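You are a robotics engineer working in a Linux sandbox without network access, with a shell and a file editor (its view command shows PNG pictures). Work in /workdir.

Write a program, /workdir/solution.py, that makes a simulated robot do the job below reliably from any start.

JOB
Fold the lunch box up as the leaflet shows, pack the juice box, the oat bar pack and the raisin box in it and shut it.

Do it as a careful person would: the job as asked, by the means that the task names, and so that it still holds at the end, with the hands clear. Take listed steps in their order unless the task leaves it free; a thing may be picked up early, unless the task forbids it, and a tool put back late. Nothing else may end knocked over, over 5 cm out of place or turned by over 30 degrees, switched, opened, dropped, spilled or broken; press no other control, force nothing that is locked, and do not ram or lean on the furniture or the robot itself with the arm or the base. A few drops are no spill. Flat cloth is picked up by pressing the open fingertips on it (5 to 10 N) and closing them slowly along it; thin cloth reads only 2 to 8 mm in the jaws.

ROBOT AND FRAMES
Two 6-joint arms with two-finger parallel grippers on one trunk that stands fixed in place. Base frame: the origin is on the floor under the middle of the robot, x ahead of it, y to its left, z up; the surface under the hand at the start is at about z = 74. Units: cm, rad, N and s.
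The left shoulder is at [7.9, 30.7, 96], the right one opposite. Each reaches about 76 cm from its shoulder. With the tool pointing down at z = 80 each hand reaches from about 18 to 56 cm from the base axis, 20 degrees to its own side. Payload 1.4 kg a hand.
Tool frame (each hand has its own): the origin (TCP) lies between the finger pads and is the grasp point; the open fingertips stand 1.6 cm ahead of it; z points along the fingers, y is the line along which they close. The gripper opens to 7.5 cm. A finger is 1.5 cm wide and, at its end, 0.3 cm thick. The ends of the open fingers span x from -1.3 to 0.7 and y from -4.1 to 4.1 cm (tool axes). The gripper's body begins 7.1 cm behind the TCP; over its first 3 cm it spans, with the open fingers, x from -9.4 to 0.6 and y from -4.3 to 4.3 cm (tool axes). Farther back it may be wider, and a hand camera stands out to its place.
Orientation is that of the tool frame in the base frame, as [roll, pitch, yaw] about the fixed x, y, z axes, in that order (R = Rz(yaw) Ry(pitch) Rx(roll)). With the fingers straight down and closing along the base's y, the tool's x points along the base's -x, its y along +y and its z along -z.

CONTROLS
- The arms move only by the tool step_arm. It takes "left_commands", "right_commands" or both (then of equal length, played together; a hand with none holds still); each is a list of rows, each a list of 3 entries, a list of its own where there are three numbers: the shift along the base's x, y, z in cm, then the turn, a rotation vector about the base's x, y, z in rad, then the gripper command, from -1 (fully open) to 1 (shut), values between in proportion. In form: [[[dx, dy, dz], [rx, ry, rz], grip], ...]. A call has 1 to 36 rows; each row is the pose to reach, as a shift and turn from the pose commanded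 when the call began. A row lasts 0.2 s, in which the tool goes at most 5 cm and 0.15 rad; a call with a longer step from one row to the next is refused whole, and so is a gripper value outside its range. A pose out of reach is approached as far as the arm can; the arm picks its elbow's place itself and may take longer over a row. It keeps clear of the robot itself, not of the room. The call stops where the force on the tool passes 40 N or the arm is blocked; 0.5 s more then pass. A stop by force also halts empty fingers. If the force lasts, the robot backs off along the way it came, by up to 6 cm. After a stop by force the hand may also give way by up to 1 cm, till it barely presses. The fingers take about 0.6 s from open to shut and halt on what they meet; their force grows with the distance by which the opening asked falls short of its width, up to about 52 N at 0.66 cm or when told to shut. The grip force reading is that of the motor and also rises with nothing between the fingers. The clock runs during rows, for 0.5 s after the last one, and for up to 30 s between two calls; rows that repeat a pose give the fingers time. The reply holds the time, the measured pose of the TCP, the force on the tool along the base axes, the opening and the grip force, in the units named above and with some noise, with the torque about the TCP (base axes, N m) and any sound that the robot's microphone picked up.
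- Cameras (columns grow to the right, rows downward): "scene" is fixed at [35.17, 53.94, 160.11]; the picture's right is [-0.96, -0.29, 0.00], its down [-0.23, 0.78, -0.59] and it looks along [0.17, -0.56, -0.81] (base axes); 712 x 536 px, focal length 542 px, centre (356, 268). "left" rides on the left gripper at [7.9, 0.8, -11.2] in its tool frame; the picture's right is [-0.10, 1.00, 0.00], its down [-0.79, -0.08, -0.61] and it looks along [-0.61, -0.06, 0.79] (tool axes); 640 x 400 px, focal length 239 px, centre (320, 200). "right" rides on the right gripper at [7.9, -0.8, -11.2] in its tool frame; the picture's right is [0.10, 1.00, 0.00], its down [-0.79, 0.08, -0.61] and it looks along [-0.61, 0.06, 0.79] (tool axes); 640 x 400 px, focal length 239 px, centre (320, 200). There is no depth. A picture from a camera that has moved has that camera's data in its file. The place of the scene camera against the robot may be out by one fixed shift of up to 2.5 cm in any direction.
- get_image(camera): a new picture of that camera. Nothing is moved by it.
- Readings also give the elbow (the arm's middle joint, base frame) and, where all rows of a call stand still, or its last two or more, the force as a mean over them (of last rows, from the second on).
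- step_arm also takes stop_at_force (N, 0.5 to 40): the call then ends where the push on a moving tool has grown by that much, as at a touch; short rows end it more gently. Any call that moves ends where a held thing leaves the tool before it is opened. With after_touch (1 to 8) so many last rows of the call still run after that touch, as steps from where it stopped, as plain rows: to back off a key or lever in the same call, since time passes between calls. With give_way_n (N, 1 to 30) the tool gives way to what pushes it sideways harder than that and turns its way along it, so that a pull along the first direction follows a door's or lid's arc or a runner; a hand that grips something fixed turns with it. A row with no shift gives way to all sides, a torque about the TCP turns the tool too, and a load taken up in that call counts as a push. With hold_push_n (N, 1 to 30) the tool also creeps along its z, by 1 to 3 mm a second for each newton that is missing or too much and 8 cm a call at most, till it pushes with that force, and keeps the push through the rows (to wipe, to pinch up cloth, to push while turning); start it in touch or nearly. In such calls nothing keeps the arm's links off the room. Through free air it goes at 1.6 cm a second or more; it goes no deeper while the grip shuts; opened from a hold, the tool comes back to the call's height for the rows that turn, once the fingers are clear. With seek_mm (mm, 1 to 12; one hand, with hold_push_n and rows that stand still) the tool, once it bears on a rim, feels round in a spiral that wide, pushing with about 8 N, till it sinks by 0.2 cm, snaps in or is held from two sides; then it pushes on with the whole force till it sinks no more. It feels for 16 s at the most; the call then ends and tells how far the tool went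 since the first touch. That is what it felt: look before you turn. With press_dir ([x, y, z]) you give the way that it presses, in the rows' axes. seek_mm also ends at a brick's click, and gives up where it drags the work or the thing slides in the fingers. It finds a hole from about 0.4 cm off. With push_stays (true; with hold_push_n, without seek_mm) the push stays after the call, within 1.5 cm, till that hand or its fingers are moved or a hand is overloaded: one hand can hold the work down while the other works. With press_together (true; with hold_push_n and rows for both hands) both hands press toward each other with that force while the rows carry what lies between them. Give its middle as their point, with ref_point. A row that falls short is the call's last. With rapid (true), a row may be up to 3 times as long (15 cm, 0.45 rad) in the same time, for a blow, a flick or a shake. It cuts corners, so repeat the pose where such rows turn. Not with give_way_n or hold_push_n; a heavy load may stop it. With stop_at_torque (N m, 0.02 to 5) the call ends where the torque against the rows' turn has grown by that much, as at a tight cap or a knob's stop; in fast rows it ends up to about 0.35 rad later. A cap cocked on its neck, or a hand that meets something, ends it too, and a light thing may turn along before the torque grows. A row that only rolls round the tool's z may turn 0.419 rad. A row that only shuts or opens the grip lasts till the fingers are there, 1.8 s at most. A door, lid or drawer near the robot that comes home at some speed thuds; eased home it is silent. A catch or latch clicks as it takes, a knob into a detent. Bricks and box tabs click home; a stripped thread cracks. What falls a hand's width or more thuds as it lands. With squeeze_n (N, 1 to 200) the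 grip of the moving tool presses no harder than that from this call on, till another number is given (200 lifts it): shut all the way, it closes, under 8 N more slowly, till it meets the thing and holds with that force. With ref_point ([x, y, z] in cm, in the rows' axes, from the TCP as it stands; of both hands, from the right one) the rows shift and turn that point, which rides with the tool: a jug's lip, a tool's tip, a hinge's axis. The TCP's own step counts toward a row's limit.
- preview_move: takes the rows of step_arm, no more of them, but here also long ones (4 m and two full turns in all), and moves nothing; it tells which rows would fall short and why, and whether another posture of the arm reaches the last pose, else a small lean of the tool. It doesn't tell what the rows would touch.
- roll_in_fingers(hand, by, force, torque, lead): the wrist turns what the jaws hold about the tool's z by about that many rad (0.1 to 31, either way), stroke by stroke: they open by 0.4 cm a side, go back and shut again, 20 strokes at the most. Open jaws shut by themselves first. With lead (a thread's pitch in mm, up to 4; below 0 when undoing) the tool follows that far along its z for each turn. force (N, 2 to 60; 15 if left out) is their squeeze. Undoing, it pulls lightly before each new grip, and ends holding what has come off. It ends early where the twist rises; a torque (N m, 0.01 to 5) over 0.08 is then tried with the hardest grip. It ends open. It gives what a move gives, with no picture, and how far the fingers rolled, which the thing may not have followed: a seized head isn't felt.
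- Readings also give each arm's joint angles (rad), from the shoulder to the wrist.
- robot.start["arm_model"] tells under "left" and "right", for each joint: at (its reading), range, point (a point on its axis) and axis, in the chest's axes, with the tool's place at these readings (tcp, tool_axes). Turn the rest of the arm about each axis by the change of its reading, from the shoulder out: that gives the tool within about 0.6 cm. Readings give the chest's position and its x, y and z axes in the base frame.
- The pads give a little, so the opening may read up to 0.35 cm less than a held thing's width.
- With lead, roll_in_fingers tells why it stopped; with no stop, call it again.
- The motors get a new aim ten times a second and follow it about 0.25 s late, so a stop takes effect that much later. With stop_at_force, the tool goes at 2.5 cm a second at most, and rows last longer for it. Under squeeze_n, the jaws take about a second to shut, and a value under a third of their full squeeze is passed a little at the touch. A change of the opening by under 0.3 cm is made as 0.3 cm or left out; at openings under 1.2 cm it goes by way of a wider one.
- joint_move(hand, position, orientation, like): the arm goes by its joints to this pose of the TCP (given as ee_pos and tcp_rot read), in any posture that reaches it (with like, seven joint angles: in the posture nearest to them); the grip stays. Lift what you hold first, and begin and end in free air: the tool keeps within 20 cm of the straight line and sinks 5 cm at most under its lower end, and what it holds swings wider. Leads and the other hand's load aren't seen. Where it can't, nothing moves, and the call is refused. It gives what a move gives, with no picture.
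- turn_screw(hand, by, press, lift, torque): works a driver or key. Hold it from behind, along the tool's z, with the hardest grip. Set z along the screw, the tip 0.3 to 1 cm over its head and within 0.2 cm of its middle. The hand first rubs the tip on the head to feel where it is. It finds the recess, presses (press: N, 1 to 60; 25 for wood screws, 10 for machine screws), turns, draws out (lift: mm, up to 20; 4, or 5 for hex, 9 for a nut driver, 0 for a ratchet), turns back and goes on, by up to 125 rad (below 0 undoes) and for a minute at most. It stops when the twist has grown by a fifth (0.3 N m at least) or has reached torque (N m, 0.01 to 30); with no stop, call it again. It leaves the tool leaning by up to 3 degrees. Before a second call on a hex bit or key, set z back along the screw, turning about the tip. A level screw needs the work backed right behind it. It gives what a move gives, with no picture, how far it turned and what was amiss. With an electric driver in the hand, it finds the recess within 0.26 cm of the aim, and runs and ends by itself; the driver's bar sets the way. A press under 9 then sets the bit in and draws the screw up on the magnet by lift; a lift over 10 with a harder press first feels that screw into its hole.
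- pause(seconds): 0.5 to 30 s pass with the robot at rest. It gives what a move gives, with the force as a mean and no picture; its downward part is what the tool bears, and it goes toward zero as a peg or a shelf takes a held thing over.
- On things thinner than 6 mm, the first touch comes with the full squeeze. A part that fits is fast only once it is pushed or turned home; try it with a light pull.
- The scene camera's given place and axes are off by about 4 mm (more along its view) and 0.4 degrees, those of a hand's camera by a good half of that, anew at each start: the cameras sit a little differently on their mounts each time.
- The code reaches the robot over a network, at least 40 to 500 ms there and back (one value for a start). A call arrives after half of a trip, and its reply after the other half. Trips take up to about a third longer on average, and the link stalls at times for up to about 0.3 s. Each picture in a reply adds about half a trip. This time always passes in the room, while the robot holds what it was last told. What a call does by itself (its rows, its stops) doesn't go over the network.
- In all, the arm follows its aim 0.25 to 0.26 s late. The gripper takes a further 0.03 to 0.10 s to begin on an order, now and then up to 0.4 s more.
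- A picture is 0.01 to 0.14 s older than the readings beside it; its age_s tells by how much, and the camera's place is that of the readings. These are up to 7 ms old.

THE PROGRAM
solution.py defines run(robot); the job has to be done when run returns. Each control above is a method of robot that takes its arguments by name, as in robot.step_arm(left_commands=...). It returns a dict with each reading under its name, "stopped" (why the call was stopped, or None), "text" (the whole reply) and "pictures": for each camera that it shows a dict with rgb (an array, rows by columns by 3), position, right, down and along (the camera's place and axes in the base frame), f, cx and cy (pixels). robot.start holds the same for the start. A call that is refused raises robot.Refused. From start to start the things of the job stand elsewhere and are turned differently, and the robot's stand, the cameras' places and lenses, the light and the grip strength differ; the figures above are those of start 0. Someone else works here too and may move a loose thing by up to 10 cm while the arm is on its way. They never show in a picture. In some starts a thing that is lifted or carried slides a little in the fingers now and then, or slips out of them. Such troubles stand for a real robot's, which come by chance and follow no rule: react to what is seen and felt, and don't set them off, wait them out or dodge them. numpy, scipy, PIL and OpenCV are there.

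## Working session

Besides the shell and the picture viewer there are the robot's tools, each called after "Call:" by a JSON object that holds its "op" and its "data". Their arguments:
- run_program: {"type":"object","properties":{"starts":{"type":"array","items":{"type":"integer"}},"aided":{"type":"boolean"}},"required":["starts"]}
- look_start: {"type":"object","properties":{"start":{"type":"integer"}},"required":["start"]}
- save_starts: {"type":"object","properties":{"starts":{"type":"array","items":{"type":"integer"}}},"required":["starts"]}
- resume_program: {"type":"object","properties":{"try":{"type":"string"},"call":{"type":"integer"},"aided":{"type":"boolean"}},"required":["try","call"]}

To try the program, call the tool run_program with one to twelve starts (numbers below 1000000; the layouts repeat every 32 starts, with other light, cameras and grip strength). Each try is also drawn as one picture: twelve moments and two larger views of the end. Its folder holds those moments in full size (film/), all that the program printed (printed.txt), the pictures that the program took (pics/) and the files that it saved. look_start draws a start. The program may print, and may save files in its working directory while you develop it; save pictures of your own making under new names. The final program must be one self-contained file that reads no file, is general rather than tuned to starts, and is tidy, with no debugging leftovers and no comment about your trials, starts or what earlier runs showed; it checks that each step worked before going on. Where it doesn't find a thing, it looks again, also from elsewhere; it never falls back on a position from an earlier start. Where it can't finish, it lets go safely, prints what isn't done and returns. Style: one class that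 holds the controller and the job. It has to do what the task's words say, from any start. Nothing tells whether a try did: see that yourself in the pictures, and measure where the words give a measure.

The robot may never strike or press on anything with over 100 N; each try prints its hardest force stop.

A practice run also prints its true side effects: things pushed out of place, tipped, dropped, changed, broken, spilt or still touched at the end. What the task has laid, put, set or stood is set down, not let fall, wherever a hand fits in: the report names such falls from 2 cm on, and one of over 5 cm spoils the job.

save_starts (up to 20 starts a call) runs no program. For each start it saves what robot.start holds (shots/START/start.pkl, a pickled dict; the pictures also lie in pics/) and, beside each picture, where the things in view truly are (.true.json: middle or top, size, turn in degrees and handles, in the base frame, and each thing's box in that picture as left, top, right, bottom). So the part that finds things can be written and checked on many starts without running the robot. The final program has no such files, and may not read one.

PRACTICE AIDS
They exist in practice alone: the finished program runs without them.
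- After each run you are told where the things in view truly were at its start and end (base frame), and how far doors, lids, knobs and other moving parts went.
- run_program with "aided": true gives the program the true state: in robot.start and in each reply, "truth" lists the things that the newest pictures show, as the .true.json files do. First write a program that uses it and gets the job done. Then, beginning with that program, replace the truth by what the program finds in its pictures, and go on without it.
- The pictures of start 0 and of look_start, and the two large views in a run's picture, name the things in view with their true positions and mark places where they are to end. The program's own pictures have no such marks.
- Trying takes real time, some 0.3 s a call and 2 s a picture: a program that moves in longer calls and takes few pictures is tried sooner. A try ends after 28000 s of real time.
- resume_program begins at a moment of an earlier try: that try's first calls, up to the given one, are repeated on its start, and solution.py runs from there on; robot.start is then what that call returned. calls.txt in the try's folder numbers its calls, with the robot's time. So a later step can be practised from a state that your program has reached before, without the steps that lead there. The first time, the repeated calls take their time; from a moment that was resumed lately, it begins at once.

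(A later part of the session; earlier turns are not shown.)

Call:
{"op": "run_program", "data": {"starts": [434,466,498,402,512,513,518,521,522,527,537,542], "aided": true}}

```text
start 434: the program ran to its end; ended at 215 s after 87 calls; force stops 0; side effects: none; picture: runs/103_start434/film.png
truly, at the start (base frame, cm): lunch box middle [47.9, 24.9, 74.1], turned -17.0 degrees; juice box middle [61.9, -16.4, 75.5], turned -124.0 degrees; lunch box inside top [48.0, 25.0, 74.2], turned -17.0 degrees; oat bar pack middle [73.0, -9.6, 74.9], turned 82.0 degrees; raisin box middle [53.2, -2.5, 75.0], turned 69.0 degrees; lunch box left front ear middle [34.0, 19.2, 74.1], turned to -0.0 degrees (shut 90.0, open 0.0); lunch box front wall middle [45.1, 15.5, 74.1], turned to -0.0 degrees (shut 90.0, open 0.0); lunch box wall top middle [44.1, 12.3, 74.1], turned to -0.0 degrees (shut 90.0, open 0.0); lunch box left side middle [36.7, 28.3, 74.1], turned to -0.0 degrees (shut 90.0, open 0.0); lunch box inner wall middle [43.2, 9.1, 74.1], turned to -0.0 degrees (shut 90.0, open 0.0); lunch box left back ear middle [39.5, 37.3, 74.1], turned to 0.0 degrees (shut 90.0, open 0.0); lunch box right front ear middle [56.4, 12.5, 74.1], turned to -0.0 degrees (shut 90.0, open 0.0); lunch box back wall middle [50.7, 34.3, 74.1], turned to -0.0 degrees (shut 90.0, open 0.0); lunch box right side middle [59.1, 21.5, 74.1], turned to -0.0 degrees (shut 90.0, open 0.0); lunch box right back ear middle [61.8, 30.6, 74.1], turned to 0.0 degrees (shut 90.0, open 0.0); lunch box left lid wing middle [43.4, 46.7, 74.1], turned to 0.0 degrees (shut 90.0, open 0.0)
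truly, at the end (base frame, cm): lunch box middle [47.9, 24.9, 74.1], turned -17.0 degrees; juice box middle [36.5, -29.3, 75.5], turned -91.0 degrees; lunch box inside top [48.0, 25.0, 74.2], turned -17.0 degrees; oat bar pack middle [43.4, -29.2, 74.9], turned 89.0 degrees; raisin box middle [50.2, -29.2, 75.0], turned 89.0 degrees; lunch box left back ear middle [39.5, 37.3, 74.1], turned to 0.0 degrees (shut 90.0, open 0.0); lunch box left side middle [36.7, 28.3, 74.1], turned to -0.0 degrees (shut 90.0, open 0.0); lunch box left lid wing middle [43.4, 46.7, 74.1], turned to 0.0 degrees (shut 90.0, open 0.0); lunch box left front ear middle [34.0, 19.2, 74.1], turned to -0.0 degrees (shut 90.0, open 0.0); lunch box back wall middle [50.7, 34.3, 74.1], turned to -0.0 degrees (shut 90.0, open 0.0); lunch box lid middle [53.5, 43.4, 74.1], turned to 0.0 degrees (shut 90.0, open 0.0); lunch box lid flap middle [56.1, 52.0, 74.1], turned to -0.0 degrees (shut 90.0, open 0.0); lunch box front wall middle [45.1, 15.5, 74.1], turned to -0.0 degrees (shut 90.0, open 0.0); lunch box wall top middle [44.1, 12.3, 74.1], turned to -0.0 degrees (shut 90.0, open 0.0); lunch box inner wall middle [43.2, 9.1, 74.1], turned to -0.0 degrees (shut 90.0, open 0.0); lunch box right back ear middle [61.8, 30.6, 74.1], turned to 0.0 degrees (shut 90.0, open 0.0)
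truly, parts that move: lunch box left front ear turns from 90 (shut) to 0 (open) degrees: -0 at the start, -0 to -0 on the way, -0 at the end; lunch box front wall turns from 90 (shut) to 0 (open) degrees: -0 at the start, -0 to -0 on the way, -0 at the end; lunch box wall top turns from 90 (shut) to 0 (open) degrees: -0 at the start, -0 to -0 on the way, -0 at the end; lunch box left side turns from 90 (shut) to 0 (open) degrees: -0 at the start, -0 to -0 on the way, -0 at the end; lunch box inner wall turns from 90 (shut) to 0 (open) degrees: -0 at the start, -0 to -0 on the way, -0 at the end; lunch box left back ear turns from 90 (shut) to 0 (open) degrees: 0 at the start, 0 to 0 on the way, 0 at the end; lunch box right front ear turns from 90 (shut) to 0 (open) degrees: -0 at the start, -0 to -0 on the way, -0 at the end; lunch box back wall turns from 90 (shut) to 0 (open) degrees: -0 at the start, -0 to -0 on the way, -0 at the end

start 466: the program ran to its end; ended at 278 s after 114 calls; force stops 1, the hardest at 40 N; side effects: none; picture: runs/103_start466/film.png
truly, at the start (base frame, cm): lunch box middle [47.9, 24.9, 74.1], turned -17.0 degrees; juice box middle [61.9, -16.5, 75.5], turned -124.0 degrees; lunch box inside top [48.0, 25.0, 74.2], turned -17.0 degrees; oat bar pack middle [73.0, -9.6, 74.9], turned 82.0 degrees; raisin box middle [53.2, -2.6, 75.0], turned 69.0 degrees; lunch box left front ear middle [34.0, 19.2, 74.1], turned to -0.0 degrees (shut 90.0, open 0.0); lunch box inner wall middle [43.2, 9.1, 74.1], turned to -0.0 degrees (shut 90.0, open 0.0); lunch box wall top middle [44.1, 12.3, 74.1], turned to -0.0 degrees (shut 90.0, open 0.0); lunch box left side middle [36.7, 28.3, 74.1], turned to -0.0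 degrees (shut 90.0, open 0.0); lunch box front wall middle [45.1, 15.5, 74.1], turned to -0.0 degrees (shut 90.0, open 0.0); lunch box left back ear middle [39.5, 37.3, 74.1], turned to 0.0 degrees (shut 90.0, open 0.0); lunch box right front ear middle [56.4, 12.5, 74.1], turned to -0.0 degrees (shut 90.0, open 0.0); lunch box back wall middle [50.8, 34.3, 74.1], turned to -0.0 degrees (shut 90.0, open 0.0); lunch box right side middle [59.1, 21.5, 74.1], turned to -0.0 degrees (shut 90.0, open 0.0); lunch box left lid wing middle [43.5, 46.7, 74.1], turned to 0.0 degrees (shut 90.0, open 0.0); lunch box right back ear middle [61.8, 30.5, 74.1], turned to 0.0 degrees (shut 90.0, open 0.0)
truly, at the end (base frame, cm): lunch box middle [47.9, 24.9, 74.1], turned -17.0 degrees; juice box middle [36.9, -28.9, 75.5], turned -90.0 degrees; lunch box inside top [48.0, 25.0, 74.2], turned -17.0 degrees; oat bar pack middle [43.5, -29.1, 74.9], turned 90.0 degrees; raisin box middle [50.2, -29.0, 75.0], turned 90.0 degrees; lunch box left back ear middle [39.5, 37.3, 74.1], turned to 0.0 degrees (shut 90.0, open 0.0); lunch box left side middle [36.7, 28.3, 74.1], turned to -0.0 degrees (shut 90.0, open 0.0); lunch box left lid wing middle [43.5, 46.7, 74.1], turned to 0.0 degrees (shut 90.0, open 0.0); lunch box back wall middle [50.8, 34.3, 74.1], turned to -0.0 degrees (shut 90.0, open 0.0); lunch box lid middle [53.5, 43.3, 74.1], turned to 0.0 degrees (shut 90.0, open 0.0); lunch box lid flap middle [56.1, 52.0, 74.1], turned to -0.0 degrees (shut 90.0, open 0.0); lunch box front wall middle [45.1, 15.5, 74.1], turned to -0.0 degrees (shut 90.0, open 0.0); lunch box wall top middle [44.1, 12.3, 74.1], turned to -0.0 degrees (shut 90.0, open 0.0); lunch box inner wall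 middle [43.2, 9.1, 74.1], turned to -0.0 degrees (shut 90.0, open 0.0); lunch box right back ear middle [61.8, 30.5, 74.1], turned to 0.0 degrees (shut 90.0, open 0.0); lunch box right lid wing middle [63.7, 40.6, 74.1], turned to 0.0 degrees (shut 90.0, open 0.0)
truly, parts that move: lunch box left front ear turns from 90 (shut) to 0 (open) degrees: -0 at the start, -0 to -0 on the way, -0 at the end; lunch box inner wall turns from 90 (shut) to 0 (open) degrees: -0 at the start, -0 to -0 on the way, -0 at the end; lunch box wall top turns from 90 (shut) to 0 (open) degrees: -0 at the start, -0 to -0 on the way, -0 at the end; lunch box left side turns from 90 (shut) to 0 (open) degrees: -0 at the start, -0 to -0 on the way, -0 at the end; lunch box front wall turns from 90 (shut) to 0 (open) degrees: -0 at the start, -0 to -0 on the way, -0 at the end; lunch box left back ear turns from 90 (shut) to 0 (open) degrees: 0 at the start, 0 to 0 on the way, 0 at the end; lunch box right front ear turns from 90 (shut) to 0 (open) degrees: -0 at the start, -0 to -0 on the way, -0 at the end; lunch box back wall turns from 90 (shut) to 0 (open) degrees: -0 at the start, -0 to -0 on the way, -0 at the end

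start 498: the program ran to its end; ended at 218 s after 87 calls; force stops 0; side effects: none; picture: runs/103_start498/film.png
truly, at the start (base frame, cm): lunch box middle [47.9, 24.9, 74.1], turned -17.0 degrees; juice box middle [61.9, -16.4, 75.5], turned -124.0 degrees; lunch box inside top [48.0, 25.0, 74.2], turned -17.0 degrees; oat bar pack middle [73.0, -9.6, 74.9], turned 82.0 degrees; raisin box middle [53.2, -2.5, 75.0], turned 69.0 degrees; lunch box left front ear middle [34.0, 19.2, 74.1], turned to -0.0 degrees (shut 90.0, open 0.0); lunch box left side middle [36.7, 28.3, 74.1], turned to -0.0 degrees (shut 90.0, open 0.0); lunch box front wall middle [45.1, 15.5, 74.1], turned to -0.0 degrees (shut 90.0, open 0.0); lunch box wall top middle [44.1, 12.3, 74.1], turned to -0.0 degrees (shut 90.0, open 0.0); lunch box inner wall middle [43.2, 9.1, 74.1], turned to -0.0 degrees (shut 90.0, open 0.0); lunch box left back ear middle [39.5, 37.3, 74.1], turned to 0.0 degrees (shut 90.0, open 0.0); lunch box back wall middle [50.7, 34.3, 74.1], turned to -0.0 degrees (shut 90.0, open 0.0); lunch box right front ear middle [56.4, 12.5, 74.1], turned to -0.0 degrees (shut 90.0, open 0.0); lunch box right side middle [59.1, 21.5, 74.1], turned to -0.0 degrees (shut 90.0, open 0.0); lunch box left lid wing middle [43.4, 46.7, 74.1], turned to 0.0 degrees (shut 90.0, open 0.0); lunch box right back ear middle [61.8, 30.6, 74.1], turned to 0.0 degrees (shut 90.0, open 0.0)
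truly, at the end (base frame, cm): lunch box middle [47.9, 24.9, 74.1], turned -17.0 degrees; juice box middle [36.7, -29.5, 75.5], turned -89.0 degrees; lunch box inside top [48.0, 25.0, 74.2], turned -17.0 degrees; oat bar pack middle [43.5, -29.2, 74.9], turned 91.0 degrees; raisin box middle [50.4, -28.8, 75.0], turned 90.0 degrees; lunch box left back ear middle [39.5, 37.3, 74.1], turned to 0.0 degrees (shut 90.0, open 0.0); lunch box left side middle [36.7, 28.3, 74.1], turned to -0.0 degrees (shut 90.0, open 0.0); lunch box left lid wing middle [43.4, 46.7, 74.1], turned to 0.0 degrees (shut 90.0, open 0.0); lunch box left front ear middle [34.0, 19.2, 74.1], turned to -0.0 degrees (shut 90.0, open 0.0); lunch box back wall middle [50.7, 34.3, 74.1], turned to -0.0 degrees (shut 90.0, open 0.0); lunch box lid middle [53.5, 43.4, 74.1], turned to 0.0 degrees (shut 90.0, open 0.0); lunch box lid flap middle [56.1, 52.0, 74.1], turned to -0.0 degrees (shut 90.0, open 0.0); lunch box front wall middle [45.1, 15.5, 74.1], turned to -0.0 degrees (shut 90.0, open 0.0); lunch box wall top middle [44.1, 12.3, 74.1], turned to -0.0 degrees (shut 90.0, open 0.0); lunch box inner wall middle [43.2, 9.1, 74.1], turned to -0.0 degrees (shut 90.0, open 0.0); lunch box right back ear middle [61.8, 30.6, 74.1], turned to 0.0 degrees (shut 90.0, open 0.0)
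truly, parts that move: lunch box left front ear turns from 90 (shut) to 0 (open) degrees: -0 at the start, -0 to -0 on the way, -0 at the end; lunch box left side turns from 90 (shut) to 0 (open) degrees: -0 at the start, -0 to -0 on the way, -0 at the end; lunch box front wall turns from 90 (shut) to 0 (open) degrees: -0 at the start, -0 to -0 on the way, -0 at the end; lunch box wall top turns from 90 (shut) to 0 (open) degrees: -0 at the start, -0 to -0 on the way, -0 at the end; lunch box inner wall turns from 90 (shut) to 0 (open) degrees: -0 at the start, -0 to -0 on the way, -0 at the end; lunch box left back ear turns from 90 (shut) to 0 (open) degrees: 0 at the start, 0 to 0 on the way, 0 at the end; lunch box back wall turns from 90 (shut) to 0 (open) degrees: -0 at the start, -0 to -0 on the way, -0 at the end; lunch box right front ear turns from 90 (shut) to 0 (open) degrees: -0 at the start, -0 to -0 on the way, -0 at the end

start 402: the program ran to its end; ended at 225 s after 87 calls; force stops 0; side effects: none; picture: runs/103_start402/film.png
truly, at the start (base frame, cm): lunch box middle [47.9, 24.9, 74.1], turned -17.0 degrees; juice box middle [61.9, -16.4, 75.5], turned -124.0 degrees; lunch box inside top [48.0, 25.0, 74.2], turned -17.0 degrees; oat bar pack middle [73.0, -9.6, 74.9], turned 82.0 degrees; raisin box middle [53.2, -2.5, 75.0], turned 69.0 degrees; lunch box left front ear middle [34.0, 19.2, 74.1], turned to -0.0 degrees (shut 90.0, open 0.0); lunch box left side middle [36.7, 28.3, 74.1], turned to -0.0 degrees (shut 90.0, open 0.0); lunch box front wall middle [45.1, 15.5, 74.1], turned to -0.0 degrees (shut 90.0, open 0.0); lunch box wall top middle [44.1, 12.3, 74.1], turned to -0.0 degrees (shut 90.0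, open 0.0); lunch box left back ear middle [39.5, 37.3, 74.1], turned to 0.0 degrees (shut 90.0, open 0.0); lunch box inner wall middle [43.2, 9.1, 74.1], turned to -0.0 degrees (shut 90.0, open 0.0); lunch box back wall middle [50.7, 34.3, 74.1], turned to -0.0 degrees (shut 90.0, open 0.0); lunch box right front ear middle [56.4, 12.5, 74.1], turned to -0.0 degrees (shut 90.0, open 0.0); lunch box right side middle [59.1, 21.5, 74.1], turned to -0.0 degrees (shut 90.0, open 0.0); lunch box left lid wing middle [43.4, 46.7, 74.1], turned to 0.0 degrees (shut 90.0, open 0.0); lunch box lid middle [53.5, 43.4, 74.1], turned to 0.0 degrees (shut 90.0, open 0.0)
truly, at the end (base frame, cm): lunch box middle [47.9, 24.9, 74.1], turned -17.0 degrees; juice box middle [36.7, -29.1, 75.5], turned -90.0 degrees; lunch box inside top [48.0, 25.0, 74.2], turned -17.0 degrees; oat bar pack middle [43.6, -29.1, 74.9], turned 90.0 degrees; raisin box middle [50.4, -29.1, 75.0], turned 90.0 degrees; lunch box left back ear middle [39.5, 37.3, 74.1], turned to 0.0 degrees (shut 90.0, open 0.0); lunch box left side middle [36.7, 28.3, 74.1], turned to -0.0 degrees (shut 90.0, open 0.0); lunch box left lid wing middle [43.4, 46.7, 74.1], turned to 0.0 degrees (shut 90.0, open 0.0); lunch box left front ear middle [34.0, 19.2, 74.1], turned to -0.0 degrees (shut 90.0, open 0.0); lunch box back wall middle [50.7, 34.3, 74.1], turned to -0.0 degrees (shut 90.0, open 0.0); lunch box lid middle [53.5, 43.4, 74.1], turned to 0.0 degrees (shut 90.0, open 0.0); lunch box lid flap middle [56.1, 52.0, 74.1], turned to -0.0 degrees (shut 90.0, open 0.0); lunch box front wall middle [45.1, 15.5, 74.1], turned to -0.0 degrees (shut 90.0, open 0.0); lunch box wall top middle [44.1, 12.3, 74.1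], turned to -0.0 degrees (shut 90.0, open 0.0); lunch box inner wall middle [43.2, 9.1, 74.1], turned to -0.0 degrees (shut 90.0, open 0.0); lunch box right back ear middle [61.8, 30.6, 74.1], turned to 0.0 degrees (shut 90.0, open 0.0)
truly, parts that move: lunch box left front ear turns from 90 (shut) to 0 (open) degrees: -0 at the start, -0 to -0 on the way, -0 at the end; lunch box left side turns from 90 (shut) to 0 (open) degrees: -0 at the start, -0 to -0 on the way, -0 at the end; lunch box front wall turns from 90 (shut) to 0 (open) degrees: -0 at the start, -0 to -0 on the way, -0 at the end; lunch box wall top turns from 90 (shut) to 0 (open) degrees: -0 at the start, -0 to -0 on the way, -0 at the end; lunch box left back ear turns from 90 (shut) to 0 (open) degrees: 0 at the start, 0 to 0 on the way, 0 at the end; lunch box inner wall turns from 90 (shut) to 0 (open) degrees: -0 at the start, -0 to -0 on the way, -0 at the end; lunch box back wall turns from 90 (shut) to 0 (open) degrees: -0 at the start, -0 to -0 on the way, -0 at the end; lunch box right front ear turns from 90 (shut) to 0 (open) degrees: -0 at the start, -0 to -0 on the way, -0 at the end

start 512: the program ran to its end; ended at 144 s after 59 calls; force stops 0; side effects: none; picture: runs/103_start512/film.png
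truly, at the start (base frame, cm): lunch box middle [44.1, -2.6, 74.1], turned 31.0 degrees; juice box middle [42.5, -21.5, 75.6], turned 26.0 degrees; lunch box inside top [44.0, -2.5, 74.2], turned 31.0 degrees; oat bar pack middle [42.4, -34.4, 74.9], turned 26.0 degrees; raisin box middle [68.1, -14.0, 75.0], turned 148.0 degrees; lunch box left back ear middle [29.2, -0.6, 74.1], turned to 0.0 degrees (shut 90.0, open 0.0); lunch box left lid wing middle [24.8, 8.7, 74.1], turned to 0.0 degrees (shut 90.0, open 0.0); lunch box back wall middle [39.0, 5.8, 74.1], turned to 0.0 degrees (shut 90.0, open 0.0); lunch box lid middle [34.0, 13.9, 74.1], turned to -0.0 degrees (shut 90.0, open 0.0); lunch box left front ear middle [39.0, -16.7, 74.1], turned to 0.0 degrees (shut 90.0, open 0.0); lunch box left side middle [34.1, -8.7, 74.1], turned to 0.0 degrees (shut 90.0, open 0.0); lunch box lid flap middle [29.3, 21.6, 74.1], turned to -0.0 degrees (shut 90.0, open 0.0); lunch box right lid wing middle [42.9, 19.7, 74.1], turned to 0.0 degrees (shut 90.0, open 0.0); lunch box right back ear middle [49.1, 11.5, 74.1], turned to 0.0 degrees (shut 90.0, open 0.0); lunch box wall top middle [50.9, -13.8, 74.1], turned to 0.0 degrees (shut 90.0, open 0.0); lunch box front wall middle [49.2, -11.0, 74.1], turned to -0.0 degrees (shut 90.0, open 0.0)
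truly, at the end (base frame, cm): lunch box middle [37.8, -2.7, 74.1], turned 16.0 degrees; juice box middle [31.1, -30.2, 75.5], turned 90.0 degrees; lunch box inside top [37.8, -2.6, 74.2], turned 16.0 degrees; oat bar pack middle [42.4, -34.4, 74.9], turned 26.0 degrees; raisin box middle [53.2, -30.3, 75.0], turned -91.0 degrees; lunch box inner wall middle [42.5, -18.5, 74.1], turned to 0.0 degrees (shut 90.0, open 0.0); lunch box wall top middle [41.5, -15.3, 74.1], turned to -0.0 degrees (shut 90.0, open 0.0); lunch box front wall middle [40.6, -12.1, 74.1], turned to 0.1 degrees (shut 90.0, open 0.0); lunch box right front ear middle [51.7, -8.5, 74.1], turned to 0.0 degrees (shut 90.0, open 0.0); lunch box lid flap middle [29.8, 24.4, 74.1], turned to 0.0 degrees (shut 90.0, open 0.0); lunch box left front ear middle [29.3, -15.0, 74.1], turned to 0.0 degrees (shut 90.0, open 0.0); lunch box right side middle [49.1, 0.6, 74.1], turned to 0.0 degrees (shut 90.0, open 0.0); lunch box lid middle [32.4, 15.8, 74.1], turned to 0.0 degrees (shut 90.0, open 0.0); lunch box right lid wing middle [42.4, 19.1, 74.1], turned to 0.0 degrees (shut 90.0, open 0.0); lunch box left lid wing middle [22.1, 13.1, 74.1], turned to 0.0 degrees (shut 90.0, open 0.0); lunch box left side middle [26.6, -6.0, 74.1], turned to 0.0 degrees (shut 90.0, open 0.0)
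truly, parts that move: lunch box left back ear turns from 90 (shut) to 0 (open) degrees: 0 at the start, 0 to 0 on the way, 0 at the end; lunch box left lid wing turns from 90 (shut) to 0 (open) degrees: 0 at the start, 0 to 0 on the way, 0 at the end; lunch box back wall turns from 90 (shut) to 0 (open) degrees: 0 at the start, 0 to 0 on the way, -0 at the end; lunch box lid turns from 90 (shut) to 0 (open) degrees: -0 at the start, -0 to -0 on the way, 0 at the end; lunch box left front ear turns from 90 (shut) to 0 (open) degrees: 0 at the start, 0 to 0 on the way, 0 at the end; lunch box left side turns from 90 (shut) to 0 (open) degrees: 0 at the start, 0 to 0 on the way, 0 at the end; lunch box lid flap turns from 90 (shut) to 0 (open) degrees: -0 at the start, -0 to -0 on the way, 0 at the end; lunch box right lid wing turns from 90 (shut) to 0 (open) degrees: 0 at the start, 0 to 0 on the way, 0 at the end

start 513: the program ran to its end; ended at 168 s after 69 calls; force stops 0; side effects: none; picture: runs/103_start513/film.png
truly, at the start (base frame, cm): lunch box middle [47.6, 15.6, 74.1], turned -6.0 degrees; juice box middle [66.8, -8.5, 75.5], turned -100.0 degrees; lunch box inside top [47.6, 15.7, 74.2], turned -6.0 degrees; oat bar pack middle [42.7, -18.0, 74.9], turned 118.0 degrees; raisin box middle [41.6, -5.0, 75.1], turned -116.0 degrees; lunch box left front ear middle [35.0, 7.5, 74.1], turned to -0.0 degrees (shut 90.0, open 0.0); lunch box left side middle [36.0, 16.8, 74.1], turned to 0.0 degrees (shut 90.0, open 0.0); lunch box left back ear middle [37.0, 26.2, 74.1], turned to 0.0 degrees (shut 90.0, open 0.0); lunch box front wall middle [46.6, 5.8, 74.1], turned to -0.0 degrees (shut 90.0, open 0.0); lunch box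 wall top middle [46.2, 2.5, 74.1], turned to -0.0 degrees (shut 90.0, open 0.0); lunch box inner wall middle [45.9, -0.8, 74.1], turned to -0.0 degrees (shut 90.0, open 0.0); lunch box back wall middle [48.7, 25.4, 74.1], turned to -0.0 degrees (shut 90.0, open 0.0); lunch box left lid wing middle [39.2, 36.2, 74.1], turned to 0.0 degrees (shut 90.0, open 0.0); lunch box right front ear middle [58.2, 5.0, 74.1], turned to -0.0 degrees (shut 90.0, open 0.0); lunch box right side middle [59.3, 14.4, 74.1], turned to -0.0 degrees (shut 90.0, open 0.0); lunch box lid middle [49.7, 34.8, 74.1], turned to -0.0 degrees (shut 90.0, open 0.0)
truly, at the end (base frame, cm): lunch box middle [47.6, 15.6, 74.1], turned -6.0 degrees; juice box middle [43.1, -29.7, 75.5], turned -91.0 degrees; lunch box inside top [47.6, 15.7, 74.2], turned -6.0 degrees; oat bar pack middle [36.1, -29.8, 74.9], turned 89.0 degrees; raisin box middle [51.2, -29.8, 75.0], turned -91.0 degrees; lunch box left lid wing middle [39.2, 36.2, 74.1], turned to 0.0 degrees (shut 90.0, open 0.0); lunch box left back ear middle [37.0, 26.2, 74.1], turned to 0.0 degrees (shut 90.0, open 0.0); lunch box inner wall middle [45.9, -0.8, 74.1], turned to -0.0 degrees (shut 90.0, open 0.0); lunch box lid middle [49.7, 34.8, 74.1], turned to 0.0 degrees (shut 90.0, open 0.0); lunch box lid flap middle [50.6, 43.7, 74.1], turned to -0.0 degrees (shut 90.0, open 0.0); lunch box left side middle [36.0, 16.8, 74.1], turned to 0.0 degrees (shut 90.0, open 0.0); lunch box back wall middle [48.7, 25.4, 74.1], turned to -0.0 degrees (shut 90.0, open 0.0); lunch box wall top middle [46.2, 2.5, 74.1], turned to -0.0 degrees (shut 90.0, open 0.0); lunch box front wall middle [46.6, 5.8, 74.1], turned to 0.0 degrees (shut 90.0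, open 0.0); lunch box right front ear middle [58.2, 5.0, 74.1], turned to -0.0 degrees (shut 90.0, open 0.0); lunch box right lid wing middle [60.2, 34.0, 74.1], turned to 0.0 degrees (shut 90.0, open 0.0)
truly, parts that move: lunch box left front ear turns from 90 (shut) to 0 (open) degrees: -0 at the start, -0 to -0 on the way, 0 at the end; lunch box left side turns from 90 (shut) to 0 (open) degrees: 0 at the start, 0 to 0 on the way, 0 at the end; lunch box left back ear turns from 90 (shut) to 0 (open) degrees: 0 at the start, 0 to 0 on the way, 0 at the end; lunch box front wall turns from 90 (shut) to 0 (open) degrees: -0 at the start, -0 to -0 on the way, 0 at the end; lunch box wall top turns from 90 (shut) to 0 (open) degrees: -0 at the start, -0 to -0 on the way, -0 at the end; lunch box inner wall turns from 90 (shut) to 0 (open) degrees: -0 at the start, -0 to -0 on the way, -0 at the end; lunch box back wall turns from 90 (shut) to 0 (open) degrees: -0 at the start, -0 to -0 on the way, -0 at the end; lunch box left lid wing turns from 90 (shut) to 0 (open) degrees: 0 at the start, 0 to 0 on the way, 0 at the end

start 518: the program ran to its end; ended at 244 s after 94 calls; force stops 0; side effects: none; picture: runs/103_start518/film.png
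truly, at the start (base frame, cm): lunch box middle [37.6, 10.2, 74.1], turned -1.0 degrees; juice box middle [51.6, -23.3, 75.5], turned -148.0 degrees; lunch box inside top [37.6, 10.3, 74.2], turned -1.0 degrees; oat bar pack middle [35.7, -11.0, 75.0], turned 86.0 degrees; raisin box middle [65.8, -5.1, 75.0], turned 175.0 degrees; lunch box left side middle [25.9, 10.5, 74.1], turned to -0.0 degrees (shut 90.0, open 0.0); lunch box front wall middle [37.4, 0.4, 74.1], turned to -0.0 degrees (shut 90.0, open 0.0); lunch box left front ear middle [25.7, 1.1, 74.1], turned to -0.0 degrees (shut 90.0, open 0.0); lunch box back wall middle [37.8, 20.0, 74.1], turned to -0.0 degrees (shut 90.0, open 0.0); lunch box left back ear middle [26.1, 19.9, 74.1], turned to 0.0 degrees (shut 90.0, open 0.0); lunch box wall top middle [37.3, -2.9, 74.1], turned to -0.0 degrees (shut 90.0, open 0.0); lunch box inner wall middle [37.2, -6.2, 74.1], turned to -0.0 degrees (shut 90.0, open 0.0); lunch box right side middle [49.3, 10.0, 74.1], turned to -0.0 degrees (shut 90.0, open 0.0); lunch box right front ear middle [49.1, 0.6, 74.1], turned to -0.0 degrees (shut 90.0, open 0.0); lunch box right back ear middle [49.5, 19.4, 74.1], turned to 0.0 degrees (shut 90.0, open 0.0); lunch box lid middle [38.0, 29.5, 74.1], turned to -0.0 degrees (shut 90.0, open 0.0)
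truly, at the end (base frame, cm): lunch box middle [37.6, 10.2, 74.1], turned -1.0 degrees; juice box middle [31.3, -29.4, 75.5], turned -90.0 degrees; lunch box inside top [37.6, 10.3, 74.2], turned -1.0 degrees; oat bar pack middle [38.2, -29.9, 74.9], turned 90.0 degrees; raisin box middle [45.4, -29.4, 75.0], turned -89.0 degrees; lunch box left lid wing middle [27.4, 30.1, 74.1], turned to 0.0 degrees (shut 90.0, open 0.0); lunch box lid flap middle [38.2, 38.5, 74.1], turned to -0.0 degrees (shut 90.0, open 0.0); lunch box lid middle [38.0, 29.5, 74.1], turned to 0.0 degrees (shut 90.0, open 0.0); lunch box inner wall middle [37.2, -6.2, 74.1], turned to -0.0 degrees (shut 90.0, open 0.0); lunch box left back ear middle [26.1, 19.9, 74.1], turned to -0.0 degrees (shut 90.0, open 0.0); lunch box wall top middle [37.3, -2.9, 74.1], turned to -0.0 degrees (shut 90.0, open 0.0); lunch box back wall middle [37.8, 20.0, 74.1], turned to -0.0 degrees (shut 90.0, open 0.0); lunch box right lid wing middle [48.6, 29.6, 74.1], turned to 0.0 degrees (shut 90.0, open 0.0); lunch box front wall middle [37.3, 0.4, 74.1], turned to 0.0 degrees (shut 90.0, open 0.0); lunch box right front ear middle [49.0, 0.5, 74.1], turned to 0.0 degrees (shut 90.0, open 0.0); lunch box left front ear middle [25.7, 1.1, 74.1], turned to 0.0 degrees (shut 90.0, open 0.0)
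truly, parts that move: lunch box left side turns from 90 (shut) to 0 (open) degrees: -0 at the start, -0 to -0 on the way, -0 at the end; lunch box front wall turns from 90 (shut) to 0 (open) degrees: -0 at the start, -0 to -0 on the way, 0 at the end; lunch box left front ear turns from 90 (shut) to 0 (open) degrees: -0 at the start, -0 to -0 on the way, 0 at the end; lunch box back wall turns from 90 (shut) to 0 (open) degrees: -0 at the start, -0 to -0 on the way, -0 at the end; lunch box left back ear turns from 90 (shut) to 0 (open) degrees: 0 at the start, 0 to 0 on the way, -0 at the end; lunch box wall top turns from 90 (shut) to 0 (open) degrees: -0 at the start, -0 to -0 on the way, -0 at the end; lunch box inner wall turns from 90 (shut) to 0 (open) degrees: -0 at the start, -0 to -0 on the way, -0 at the end; lunch box right side turns from 90 (shut) to 0 (open) degrees: -0 at the start, -0 to -0 on the way, -0 at the end

start 521: the program ran to its end; ended at 172 s after 69 calls; force stops 0; side effects: none; picture: runs/103_start521/film.png
truly, at the start (base frame, cm): lunch box middle [46.4, 16.8, 74.1], turned 59.0 degrees; juice box middle [48.1, -15.3, 75.5], turned 29.0 degrees; lunch box inside top [46.3, 16.8, 74.2], turned 59.0 degrees; oat bar pack middle [62.6, -16.4, 74.9], turned 98.0 degrees; raisin box middle [42.6, -25.3, 75.0], turned 133.0 degrees; lunch box left back ear middle [32.3, 11.6, 74.1], turned to 0.0 degrees (shut 90.0, open 0.0); lunch box left lid wing middle [24.1, 17.9, 74.1], turned to 0.0 degrees (shut 90.0, open 0.0); lunch box left side middle [40.3, 6.8, 74.1], turned to -0.0 degrees (shut 90.0, open 0.0); lunch box back wall middle [38.0, 21.9, 74.1], turned to -0.0 degrees (shut 90.0, open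 0.0); lunch box lid middle [29.9, 26.7, 74.1], turned to -0.0 degrees (shut 90.0, open 0.0); lunch box left front ear middle [48.4, 1.9, 74.1], turned to -0.0 degrees (shut 90.0, open 0.0); lunch box lid flap middle [22.1, 31.4, 74.1], turned to -0.0 degrees (shut 90.0, open 0.0); lunch box front wall middle [54.8, 11.7, 74.1], turned to -0.0 degrees (shut 90.0, open 0.0); lunch box right lid wing middle [35.0, 36.0, 74.1], turned to 0.0 degrees (shut 90.0, open 0.0); lunch box right back ear middle [44.3, 31.6, 74.1], turned to 0.0 degrees (shut 90.0, open 0.0); lunch box wall top middle [57.6, 10.0, 74.1], turned to -0.0 degrees (shut 90.0, open 0.0)
truly, at the end (base frame, cm): lunch box middle [46.4, 16.8, 74.1], turned 59.0 degrees; juice box middle [45.3, -29.7, 75.5], turned 89.0 degrees; lunch box inside top [46.3, 16.8, 74.2], turned 59.0 degrees; oat bar pack middle [38.3, -29.9, 74.9], turned 88.0 degrees; raisin box middle [31.3, -29.7, 75.0], turned -90.0 degrees; lunch box right lid wing middle [35.0, 36.0, 74.1], turned to 0.0 degrees (shut 90.0, open 0.0); lunch box lid flap middle [22.1, 31.4, 74.1], turned to -0.0 degrees (shut 90.0, open 0.0); lunch box lid middle [29.9, 26.7, 74.1], turned to -0.0 degrees (shut 90.0, open 0.0); lunch box right back ear middle [44.3, 31.6, 74.1], turned to 0.0 degrees (shut 90.0, open 0.0); lunch box back wall middle [38.0, 21.9, 74.1], turned to -0.0 degrees (shut 90.0, open 0.0); lunch box left lid wing middle [24.1, 17.9, 74.1], turned to 0.0 degrees (shut 90.0, open 0.0); lunch box left front ear middle [48.4, 1.9, 74.1], turned to -0.0 degrees (shut 90.0, open 0.0); lunch box right side middle [52.4, 26.8, 74.1], turned to -0.0 degrees (shut 90.0, open 0.0); lunch box left back ear middle [32.3, 11.6, 74.1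], turned to 0.0 degrees (shut 90.0, open 0.0); lunch box left side middle [40.3, 6.8, 74.1], turned to -0.0 degrees (shut 90.0, open 0.0)
truly, parts that move: lunch box left back ear turns from 90 (shut) to 0 (open) degrees: 0 at the start, 0 to 0 on the way, 0 at the end; lunch box left lid wing turns from 90 (shut) to 0 (open) degrees: 0 at the start, 0 to 0 on the way, 0 at the end; lunch box left side turns from 90 (shut) to 0 (open) degrees: -0 at the start, -0 to -0 on the way, -0 at the end; lunch box back wall turns from 90 (shut) to 0 (open) degrees: -0 at the start, -0 to -0 on the way, -0 at the end; lunch box lid turns from 90 (shut) to 0 (open) degrees: -0 at the start, -0 to -0 on the way, -0 at the end; lunch box left front ear turns from 90 (shut) to 0 (open) degrees: -0 at the start, -0 to -0 on the way, -0 at the end; lunch box lid flap turns from 90 (shut) to 0 (open) degrees: -0 at the start, -0 to -0 on the way, -0 at the end; lunch box front wall turns from 90 (shut) to 0 (open) degrees: -0 at the start, -0 to -0 on the way, -0 at the end

start 522: the program ran to its end; ended at 205 s after 77 calls; force stops 0; side effects: none; picture: runs/103_start522/film.png
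truly, at the start (base frame, cm): lunch box middle [50.5, 19.3, 74.1], turned -22.0 degrees; juice box middle [64.9, -1.5, 75.5], turned 171.0 degrees; lunch box inside top [50.6, 19.4, 74.2], turned -22.0 degrees; oat bar pack middle [46.0, -15.5, 74.9], turned 83.0 degrees; raisin box middle [60.6, -20.0, 75.0], turned 105.0 degrees; lunch box left front ear middle [36.2, 15.0, 74.1], turned to -0.0 degrees (shut 90.0, open 0.0); lunch box left side middle [39.7, 23.7, 74.1], turned to -0.0 degrees (shut 90.0, open 0.0); lunch box inner wall middle [44.3, 4.1, 74.1], turned to -0.0 degrees (shut 90.0, open 0.0); lunch box wall top middle [45.6, 7.1, 74.1], turned to -0.0 degrees (shut 90.0, open 0.0); lunch box front wall middle [46.8, 10.2, 74.1], turned to -0.0 degrees (shut 90.0, open 0.0); lunch box left back ear middle [43.3, 32.4, 74.1], turned to 0.0 degrees (shut 90.0, open 0.0); lunch box back wall middle [54.2, 28.4, 74.1], turned to -0.0 degrees (shut 90.0, open 0.0); lunch box right front ear middle [57.8, 6.2, 74.1], turned to -0.0 degrees (shut 90.0, open 0.0); lunch box right side middle [61.4, 14.9, 74.1], turned to -0.0 degrees (shut 90.0, open 0.0); lunch box left lid wing middle [48.2, 41.5, 74.1], turned to 0.0 degrees (shut 90.0, open 0.0); lunch box right back ear middle [64.9, 23.6, 74.1], turned to 0.0 degrees (shut 90.0, open 0.0)
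truly, at the end (base frame, cm): lunch box middle [50.5, 19.3, 74.1], turned -22.0 degrees; juice box middle [43.9, -32.3, 75.5], turned -90.0 degrees; lunch box inside top [50.6, 19.4, 74.2], turned -22.0 degrees; oat bar pack middle [37.0, -29.0, 74.9], turned 90.0 degrees; raisin box middle [52.7, -29.5, 75.0], turned 104.0 degrees; lunch box left back ear middle [43.3, 32.4, 74.1], turned to 0.0 degrees (shut 90.0, open 0.0); lunch box left lid wing middle [48.2, 41.5, 74.1], turned to 0.0 degrees (shut 90.0, open 0.0); lunch box left side middle [39.7, 23.7, 74.1], turned to -0.0 degrees (shut 90.0, open 0.0); lunch box left front ear middle [36.2, 15.0, 74.1], turned to -0.0 degrees (shut 90.0, open 0.0); lunch box back wall middle [54.2, 28.4, 74.1], turned to -0.0 degrees (shut 90.0, open 0.0); lunch box lid middle [57.8, 37.2, 74.1], turned to 0.0 degrees (shut 90.0, open 0.0); lunch box inner wall middle [44.3, 4.1, 74.1], turned to -0.0 degrees (shut 90.0, open 0.0); lunch box lid flap middle [61.2, 45.5, 74.1], turned to -0.0 degrees (shut 90.0, open 0.0); lunch box wall top middle [45.6, 7.1, 74.1], turned to -0.0 degrees (shut 90.0, open 0.0); lunch box front wall middle [46.8, 10.2, 74.1], turned to -0.0 degrees (shut 90.0, open 0.0); lunch box right front ear middle [57.8, 6.2, 74.1], turned to -0.0 degrees (shut 90.0, open 0.0)
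truly, parts that move: lunch box left front ear turns from 90 (shut) to 0 (open) degrees: -0 at the start, -0 to -0 on the way, -0 at the end; lunch box left side turns from 90 (shut) to 0 (open) degrees: -0 at the start, -0 to -0 on the way, -0 at the end; lunch box inner wall turns from 90 (shut) to 0 (open) degrees: -0 at the start, -0 to -0 on the way, -0 at the end; lunch box wall top turns from 90 (shut) to 0 (open) degrees: -0 at the start, -0 to -0 on the way, -0 at the end; lunch box front wall turns from 90 (shut) to 0 (open) degrees: -0 at the start, -0 to -0 on the way, -0 at the end; lunch box left back ear turns from 90 (shut) to 0 (open) degrees: 0 at the start, 0 to 0 on the way, 0 at the end; lunch box back wall turns from 90 (shut) to 0 (open) degrees: -0 at the start, -0 to -0 on the way, -0 at the end; lunch box right front ear turns from 90 (shut) to 0 (open) degrees: -0 at the start, -0 to -0 on the way, -0 at the end

start 527: the program ran to its end; ended at 251 s after 85 calls; force stops 0; side effects: none; picture: runs/103_start527/film.png
truly, at the start (base frame, cm): lunch box middle [43.0, 17.6, 74.1], turned -17.0 degrees; juice box middle [40.7, -11.5, 75.5], turned 134.0 degrees; lunch box inside top [43.1, 17.7, 74.2], turned -17.0 degrees; oat bar pack middle [62.0, -8.1, 74.9], turned 40.0 degrees; raisin box middle [61.0, 5.4, 75.0], turned -93.0 degrees; lunch box left side middle [31.8, 21.0, 74.1], turned to -0.0 degrees (shut 90.0, open 0.0); lunch box left front ear middle [29.1, 12.0, 74.1], turned to -0.0 degrees (shut 90.0, open 0.0); lunch box left back ear middle [34.6, 30.0, 74.1], turned to 0.0 degrees (shut 90.0, open 0.0); lunch box front wall middle [40.2, 8.2, 74.1], turned to -0.0 degrees (shut 90.0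, open 0.0); lunch box back wall middle [45.9, 27.0, 74.1], turned to -0.0 degrees (shut 90.0, open 0.0); lunch box wall top middle [39.2, 5.0, 74.1], turned to -0.0 degrees (shut 90.0, open 0.0); lunch box inner wall middle [38.2, 1.8, 74.1], turned to -0.0 degrees (shut 90.0, open 0.0); lunch box left lid wing middle [38.6, 39.4, 74.1], turned to 0.0 degrees (shut 90.0, open 0.0); lunch box right side middle [54.2, 14.2, 74.1], turned to -0.0 degrees (shut 90.0, open 0.0); lunch box lid middle [48.6, 36.0, 74.1], turned to -0.0 degrees (shut 90.0, open 0.0); lunch box right front ear middle [51.5, 5.2, 74.1], turned to -0.0 degrees (shut 90.0, open 0.0)
truly, at the end (base frame, cm): lunch box middle [42.9, 17.6, 74.1], turned -17.0 degrees; lunch box inside top [42.9, 17.7, 74.2], turned -17.0 degrees; oat bar pack middle [39.5, -29.6, 74.9], turned 89.0 degrees; raisin box middle [46.7, -29.5, 75.0], turned -90.0 degrees; lunch box left lid wing middle [38.6, 39.5, 74.1], turned to 0.0 degrees (shut 90.0, open 0.0); lunch box left back ear middle [34.5, 30.0, 74.1], turned to -0.0 degrees (shut 90.0, open 0.0); lunch box left side middle [31.7, 21.1, 74.1], turned to 0.0 degrees (shut 90.0, open 0.0); lunch box lid middle [48.6, 36.0, 74.1], turned to 0.0 degrees (shut 90.0, open 0.0); lunch box back wall middle [45.8, 27.0, 74.1], turned to -0.0 degrees (shut 90.0, open 0.0); lunch box lid flap middle [51.3, 44.6, 74.1], turned to 0.0 degrees (shut 90.0, open 0.0); lunch box inner wall middle [38.0, 1.9, 74.1], turned to 0.0 degrees (shut 90.0, open 0.0); lunch box left front ear middle [28.9, 12.1, 74.1], turned to 0.0 degrees (shut 90.0, open 0.0); lunch box wall top middle [39.0, 5.0, 74.1], turned to 0.0 degrees (shut 90.0, open 0.0); lunch box right front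 ear middle [51.2, 5.1, 74.1], turned to 0.0 degrees (shut 90.0, open 0.0); lunch box front wall middle [40.0, 8.2, 74.1], turned to -0.0 degrees (shut 90.0, open 0.0); lunch box right lid wing middle [58.8, 33.2, 74.1], turned to 0.0 degrees (shut 90.0, open 0.0)
truly, parts that move: lunch box left side turns from 90 (shut) to 0 (open) degrees: -0 at the start, -0 to -0 on the way, 0 at the end; lunch box left front ear turns from 90 (shut) to 0 (open) degrees: -0 at the start, -0 to -0 on the way, 0 at the end; lunch box left back ear turns from 90 (shut) to 0 (open) degrees: 0 at the start, 0 to 0 on the way, -0 at the end; lunch box front wall turns from 90 (shut) to 0 (open) degrees: -0 at the start, -0 to -0 on the way, -0 at the end; lunch box back wall turns from 90 (shut) to 0 (open) degrees: -0 at the start, -0 to -0 on the way, -0 at the end; lunch box wall top turns from 90 (shut) to 0 (open) degrees: -0 at the start, -0 to -0 on the way, 0 at the end; lunch box inner wall turns from 90 (shut) to 0 (open) degrees: -0 at the start, -0 to -0 on the way, 0 at the end; lunch box left lid wing turns from 90 (shut) to 0 (open) degrees: 0 at the start, 0 to 0 on the way, 0 at the end

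start 537: the program ran to its end; ended at 172 s after 69 calls; force stops 0; side effects: none; picture: runs/103_start537/film.png
truly, at the start (base frame, cm): lunch box middle [38.3, 30.6, 74.1], turned 4.0 degrees; juice box middle [51.6, -6.7, 75.5], turned -155.0 degrees; lunch box inside top [38.2, 30.7, 74.2], turned 4.0 degrees; oat bar pack middle [41.7, -21.9, 74.9], turned -118.0 degrees; raisin box middle [63.0, -10.3, 75.0], turned 83.0 degrees; lunch box left front ear middle [27.3, 20.3, 74.1], turned to -0.0 degrees (shut 90.0, open 0.0); lunch box wall top middle [39.3, 17.5, 74.1], turned to -0.0 degrees (shut 90.0, open 0.0); lunch box front wall middle [39.0, 20.8, 74.1], turned to -0.0 degrees (shut 90.0, open 0.0); lunch box inner wall middle [39.5, 14.2, 74.1], turned to -0.0 degrees (shut 90.0, open 0.0); lunch box left side middle [26.6, 29.7, 74.1], turned to -0.0 degrees (shut 90.0, open 0.0); lunch box left back ear middle [25.9, 39.1, 74.1], turned to 0.0 degrees (shut 90.0, open 0.0); lunch box right front ear middle [50.6, 22.1, 74.1], turned to -0.0 degrees (shut 90.0, open 0.0); lunch box back wall middle [37.5, 40.4, 74.1], turned to -0.0 degrees (shut 90.0, open 0.0); lunch box right side middle [49.9, 31.5, 74.1], turned to -0.0 degrees (shut 90.0, open 0.0); lunch box right back ear middle [49.2, 40.9, 74.1], turned to 0.0 degrees (shut 90.0, open 0.0); lunch box left lid wing middle [26.2, 49.4, 74.1], turned to 0.0 degrees (shut 90.0, open 0.0)
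truly, at the end (base frame, cm): lunch box middle [38.3, 30.6, 74.1], turned 4.0 degrees; juice box middle [44.7, -29.4, 75.5], turned -90.0 degrees; lunch box inside top [38.2, 30.7, 74.2], turned 4.0 degrees; oat bar pack middle [29.9, -29.2, 74.9], turned -90.0 degrees; raisin box middle [37.0, -29.2, 75.0], turned 90.0 degrees; lunch box left back ear middle [25.9, 39.1, 74.1], turned to 0.0 degrees (shut 90.0, open 0.0); lunch box left lid wing middle [26.2, 49.4, 74.1], turned to 0.0 degrees (shut 90.0, open 0.0); lunch box back wall middle [37.5, 40.4, 74.1], turned to -0.0 degrees (shut 90.0, open 0.0); lunch box left side middle [26.6, 29.7, 74.1], turned to -0.0 degrees (shut 90.0, open 0.0); lunch box lid middle [36.8, 49.8, 74.1], turned to 0.0 degrees (shut 90.0, open 0.0); lunch box lid flap middle [36.1, 58.8, 74.1], turned to -0.0 degrees (shut 90.0, open 0.0); lunch box left front ear middle [27.3, 20.3, 74.1], turned to -0.0 degrees (shut 90.0, open 0.0); lunch box right lid wing middle [47.3, 51.0, 74.1], turned to 0.0 degrees (shut 90.0, open 0.0); lunch box right back ear middle [49.2, 40.9, 74.1], turned to 0.0 degrees (shut 90.0, open 0.0); lunch box front wall middle [39.0, 20.8, 74.1], turned to -0.0 degrees (shut 90.0, open 0.0); lunch box right side middle [49.9, 31.5, 74.1], turned to -0.0 degrees (shut 90.0, open 0.0)
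truly, parts that move: lunch box left front ear turns from 90 (shut) to 0 (open) degrees: -0 at the start, -0 to -0 on the way, -0 at the end; lunch box wall top turns from 90 (shut) to 0 (open) degrees: -0 at the start, -0 to -0 on the way, -0 at the end; lunch box front wall turns from 90 (shut) to 0 (open) degrees: -0 at the start, -0 to -0 on the way, -0 at the end; lunch box inner wall turns from 90 (shut) to 0 (open) degrees: -0 at the start, -0 to -0 on the way, -0 at the end; lunch box left side turns from 90 (shut) to 0 (open) degrees: -0 at the start, -0 to -0 on the way, -0 at the end; lunch box left back ear turns from 90 (shut) to 0 (open) degrees: 0 at the start, 0 to 0 on the way, 0 at the end; lunch box right front ear turns from 90 (shut) to 0 (open) degrees: -0 at the start, -0 to -0 on the way, -0 at the end; lunch box back wall turns from 90 (shut) to 0 (open) degrees: -0 at the start, -0 to -0 on the way, -0 at the end

start 542: the program ran to its end; ended at 155 s after 61 calls; force stops 0; side effects: none; picture: runs/103_start542/film.png
truly, at the start (base frame, cm): lunch box middle [33.7, 10.5, 74.1], turned 7.0 degrees; juice box middle [57.3, -16.0, 75.5], turned 112.0 degrees; lunch box inside top [33.7, 10.6, 74.2], turned 7.0 degrees; oat bar pack middle [36.5, -17.1, 74.9], turned -93.0 degrees; raisin box middle [48.0, -19.6, 75.0], turned 1.0 degrees; lunch box front wall middle [34.9, 0.7, 74.1], turned to -0.0 degrees (shut 90.0, open 0.0); lunch box left side middle [22.1, 9.0, 74.1], turned to -0.0 degrees (shut 90.0, open 0.0); lunch box back wall middle [32.4, 20.2, 74.1], turned to -0.0 degrees (shut 90.0, open 0.0); lunch box wall top middle [35.3, -2.6, 74.1], turned to -0.0 degrees (shut 90.0, open 0.0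); lunch box left front ear middle [23.3, -0.3, 74.1], turned to -0.0 degrees (shut 90.0, open 0.0); lunch box right side middle [45.3, 12.0, 74.1], turned to -0.0 degrees (shut 90.0, open 0.0); lunch box inner wall middle [35.7, -5.8, 74.1], turned to -0.0 degrees (shut 90.0, open 0.0); lunch box left back ear middle [20.9, 18.4, 74.1], turned to 0.0 degrees (shut 90.0, open 0.0); lunch box right front ear middle [46.4, 2.6, 74.1], turned to -0.0 degrees (shut 90.0, open 0.0); lunch box right back ear middle [44.1, 21.3, 74.1], turned to 0.0 degrees (shut 90.0, open 0.0); lunch box lid middle [31.3, 29.6, 74.1], turned to 0.0 degrees (shut 90.0, open 0.0)
truly, at the end (base frame, cm): lunch box middle [33.7, 10.5, 74.1], turned 7.0 degrees; juice box middle [42.0, -29.2, 75.5], turned -90.0 degrees; lunch box inside top [33.7, 10.6, 74.2], turned 7.0 degrees; oat bar pack middle [49.0, -29.2, 74.9], turned -89.0 degrees; raisin box middle [30.2, -28.8, 75.0], turned 89.0 degrees; lunch box lid flap middle [30.1, 38.6, 74.1], turned to -0.0 degrees (shut 90.0, open 0.0); lunch box lid middle [31.3, 29.6, 74.1], turned to 0.0 degrees (shut 90.0, open 0.0); lunch box left lid wing middle [20.7, 28.6, 74.1], turned to 0.0 degrees (shut 90.0, open 0.0); lunch box right lid wing middle [41.7, 31.3, 74.1], turned to 0.0 degrees (shut 90.0, open 0.0); lunch box inner wall middle [35.7, -5.8, 74.1], turned to -0.0 degrees (shut 90.0, open 0.0); lunch box back wall middle [32.4, 20.2, 74.1], turned to -0.0 degrees (shut 90.0, open 0.0); lunch box wall top middle [35.3, -2.6, 74.1], turned to -0.0 degrees (shut 90.0, open 0.0); lunch box left back ear middle [20.9, 18.4, 74.1], turned to 0.0 degrees (shut 90.0, open 0.0); lunch box front wall middle [34.9, 0.7, 74.1], turned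 to -0.0 degrees (shut 90.0, open 0.0); lunch box right front ear middle [46.4, 2.6, 74.1], turned to -0.0 degrees (shut 90.0, open 0.0); lunch box right back ear middle [44.1, 21.3, 74.1], turned to 0.0 degrees (shut 90.0, open 0.0)
truly, parts that move: lunch box front wall turns from 90 (shut) to 0 (open) degrees: -0 at the start, -0 to -0 on the way, -0 at the end; lunch box left side turns from 90 (shut) to 0 (open) degrees: -0 at the start, -0 to -0 on the way, -0 at the end; lunch box back wall turns from 90 (shut) to 0 (open) degrees: -0 at the start, -0 to -0 on the way, -0 at the end; lunch box wall top turns from 90 (shut) to 0 (open) degrees: -0 at the start, -0 to -0 on the way, -0 at the end; lunch box left front ear turns from 90 (shut) to 0 (open) degrees: -0 at the start, -0 to -0 on the way, -0 at the end; lunch box right side turns from 90 (shut) to 0 (open) degrees: -0 at the start, -0 to -0 on the way, -0 at the end; lunch box inner wall turns from 90 (shut) to 0 (open) degrees: -0 at the start, -0 to -0 on the way, -0 at the end; lunch box left back ear turns from 90 (shut) to 0 (open) degrees: 0 at the start, 0 to 0 on the way, 0 at the end
```

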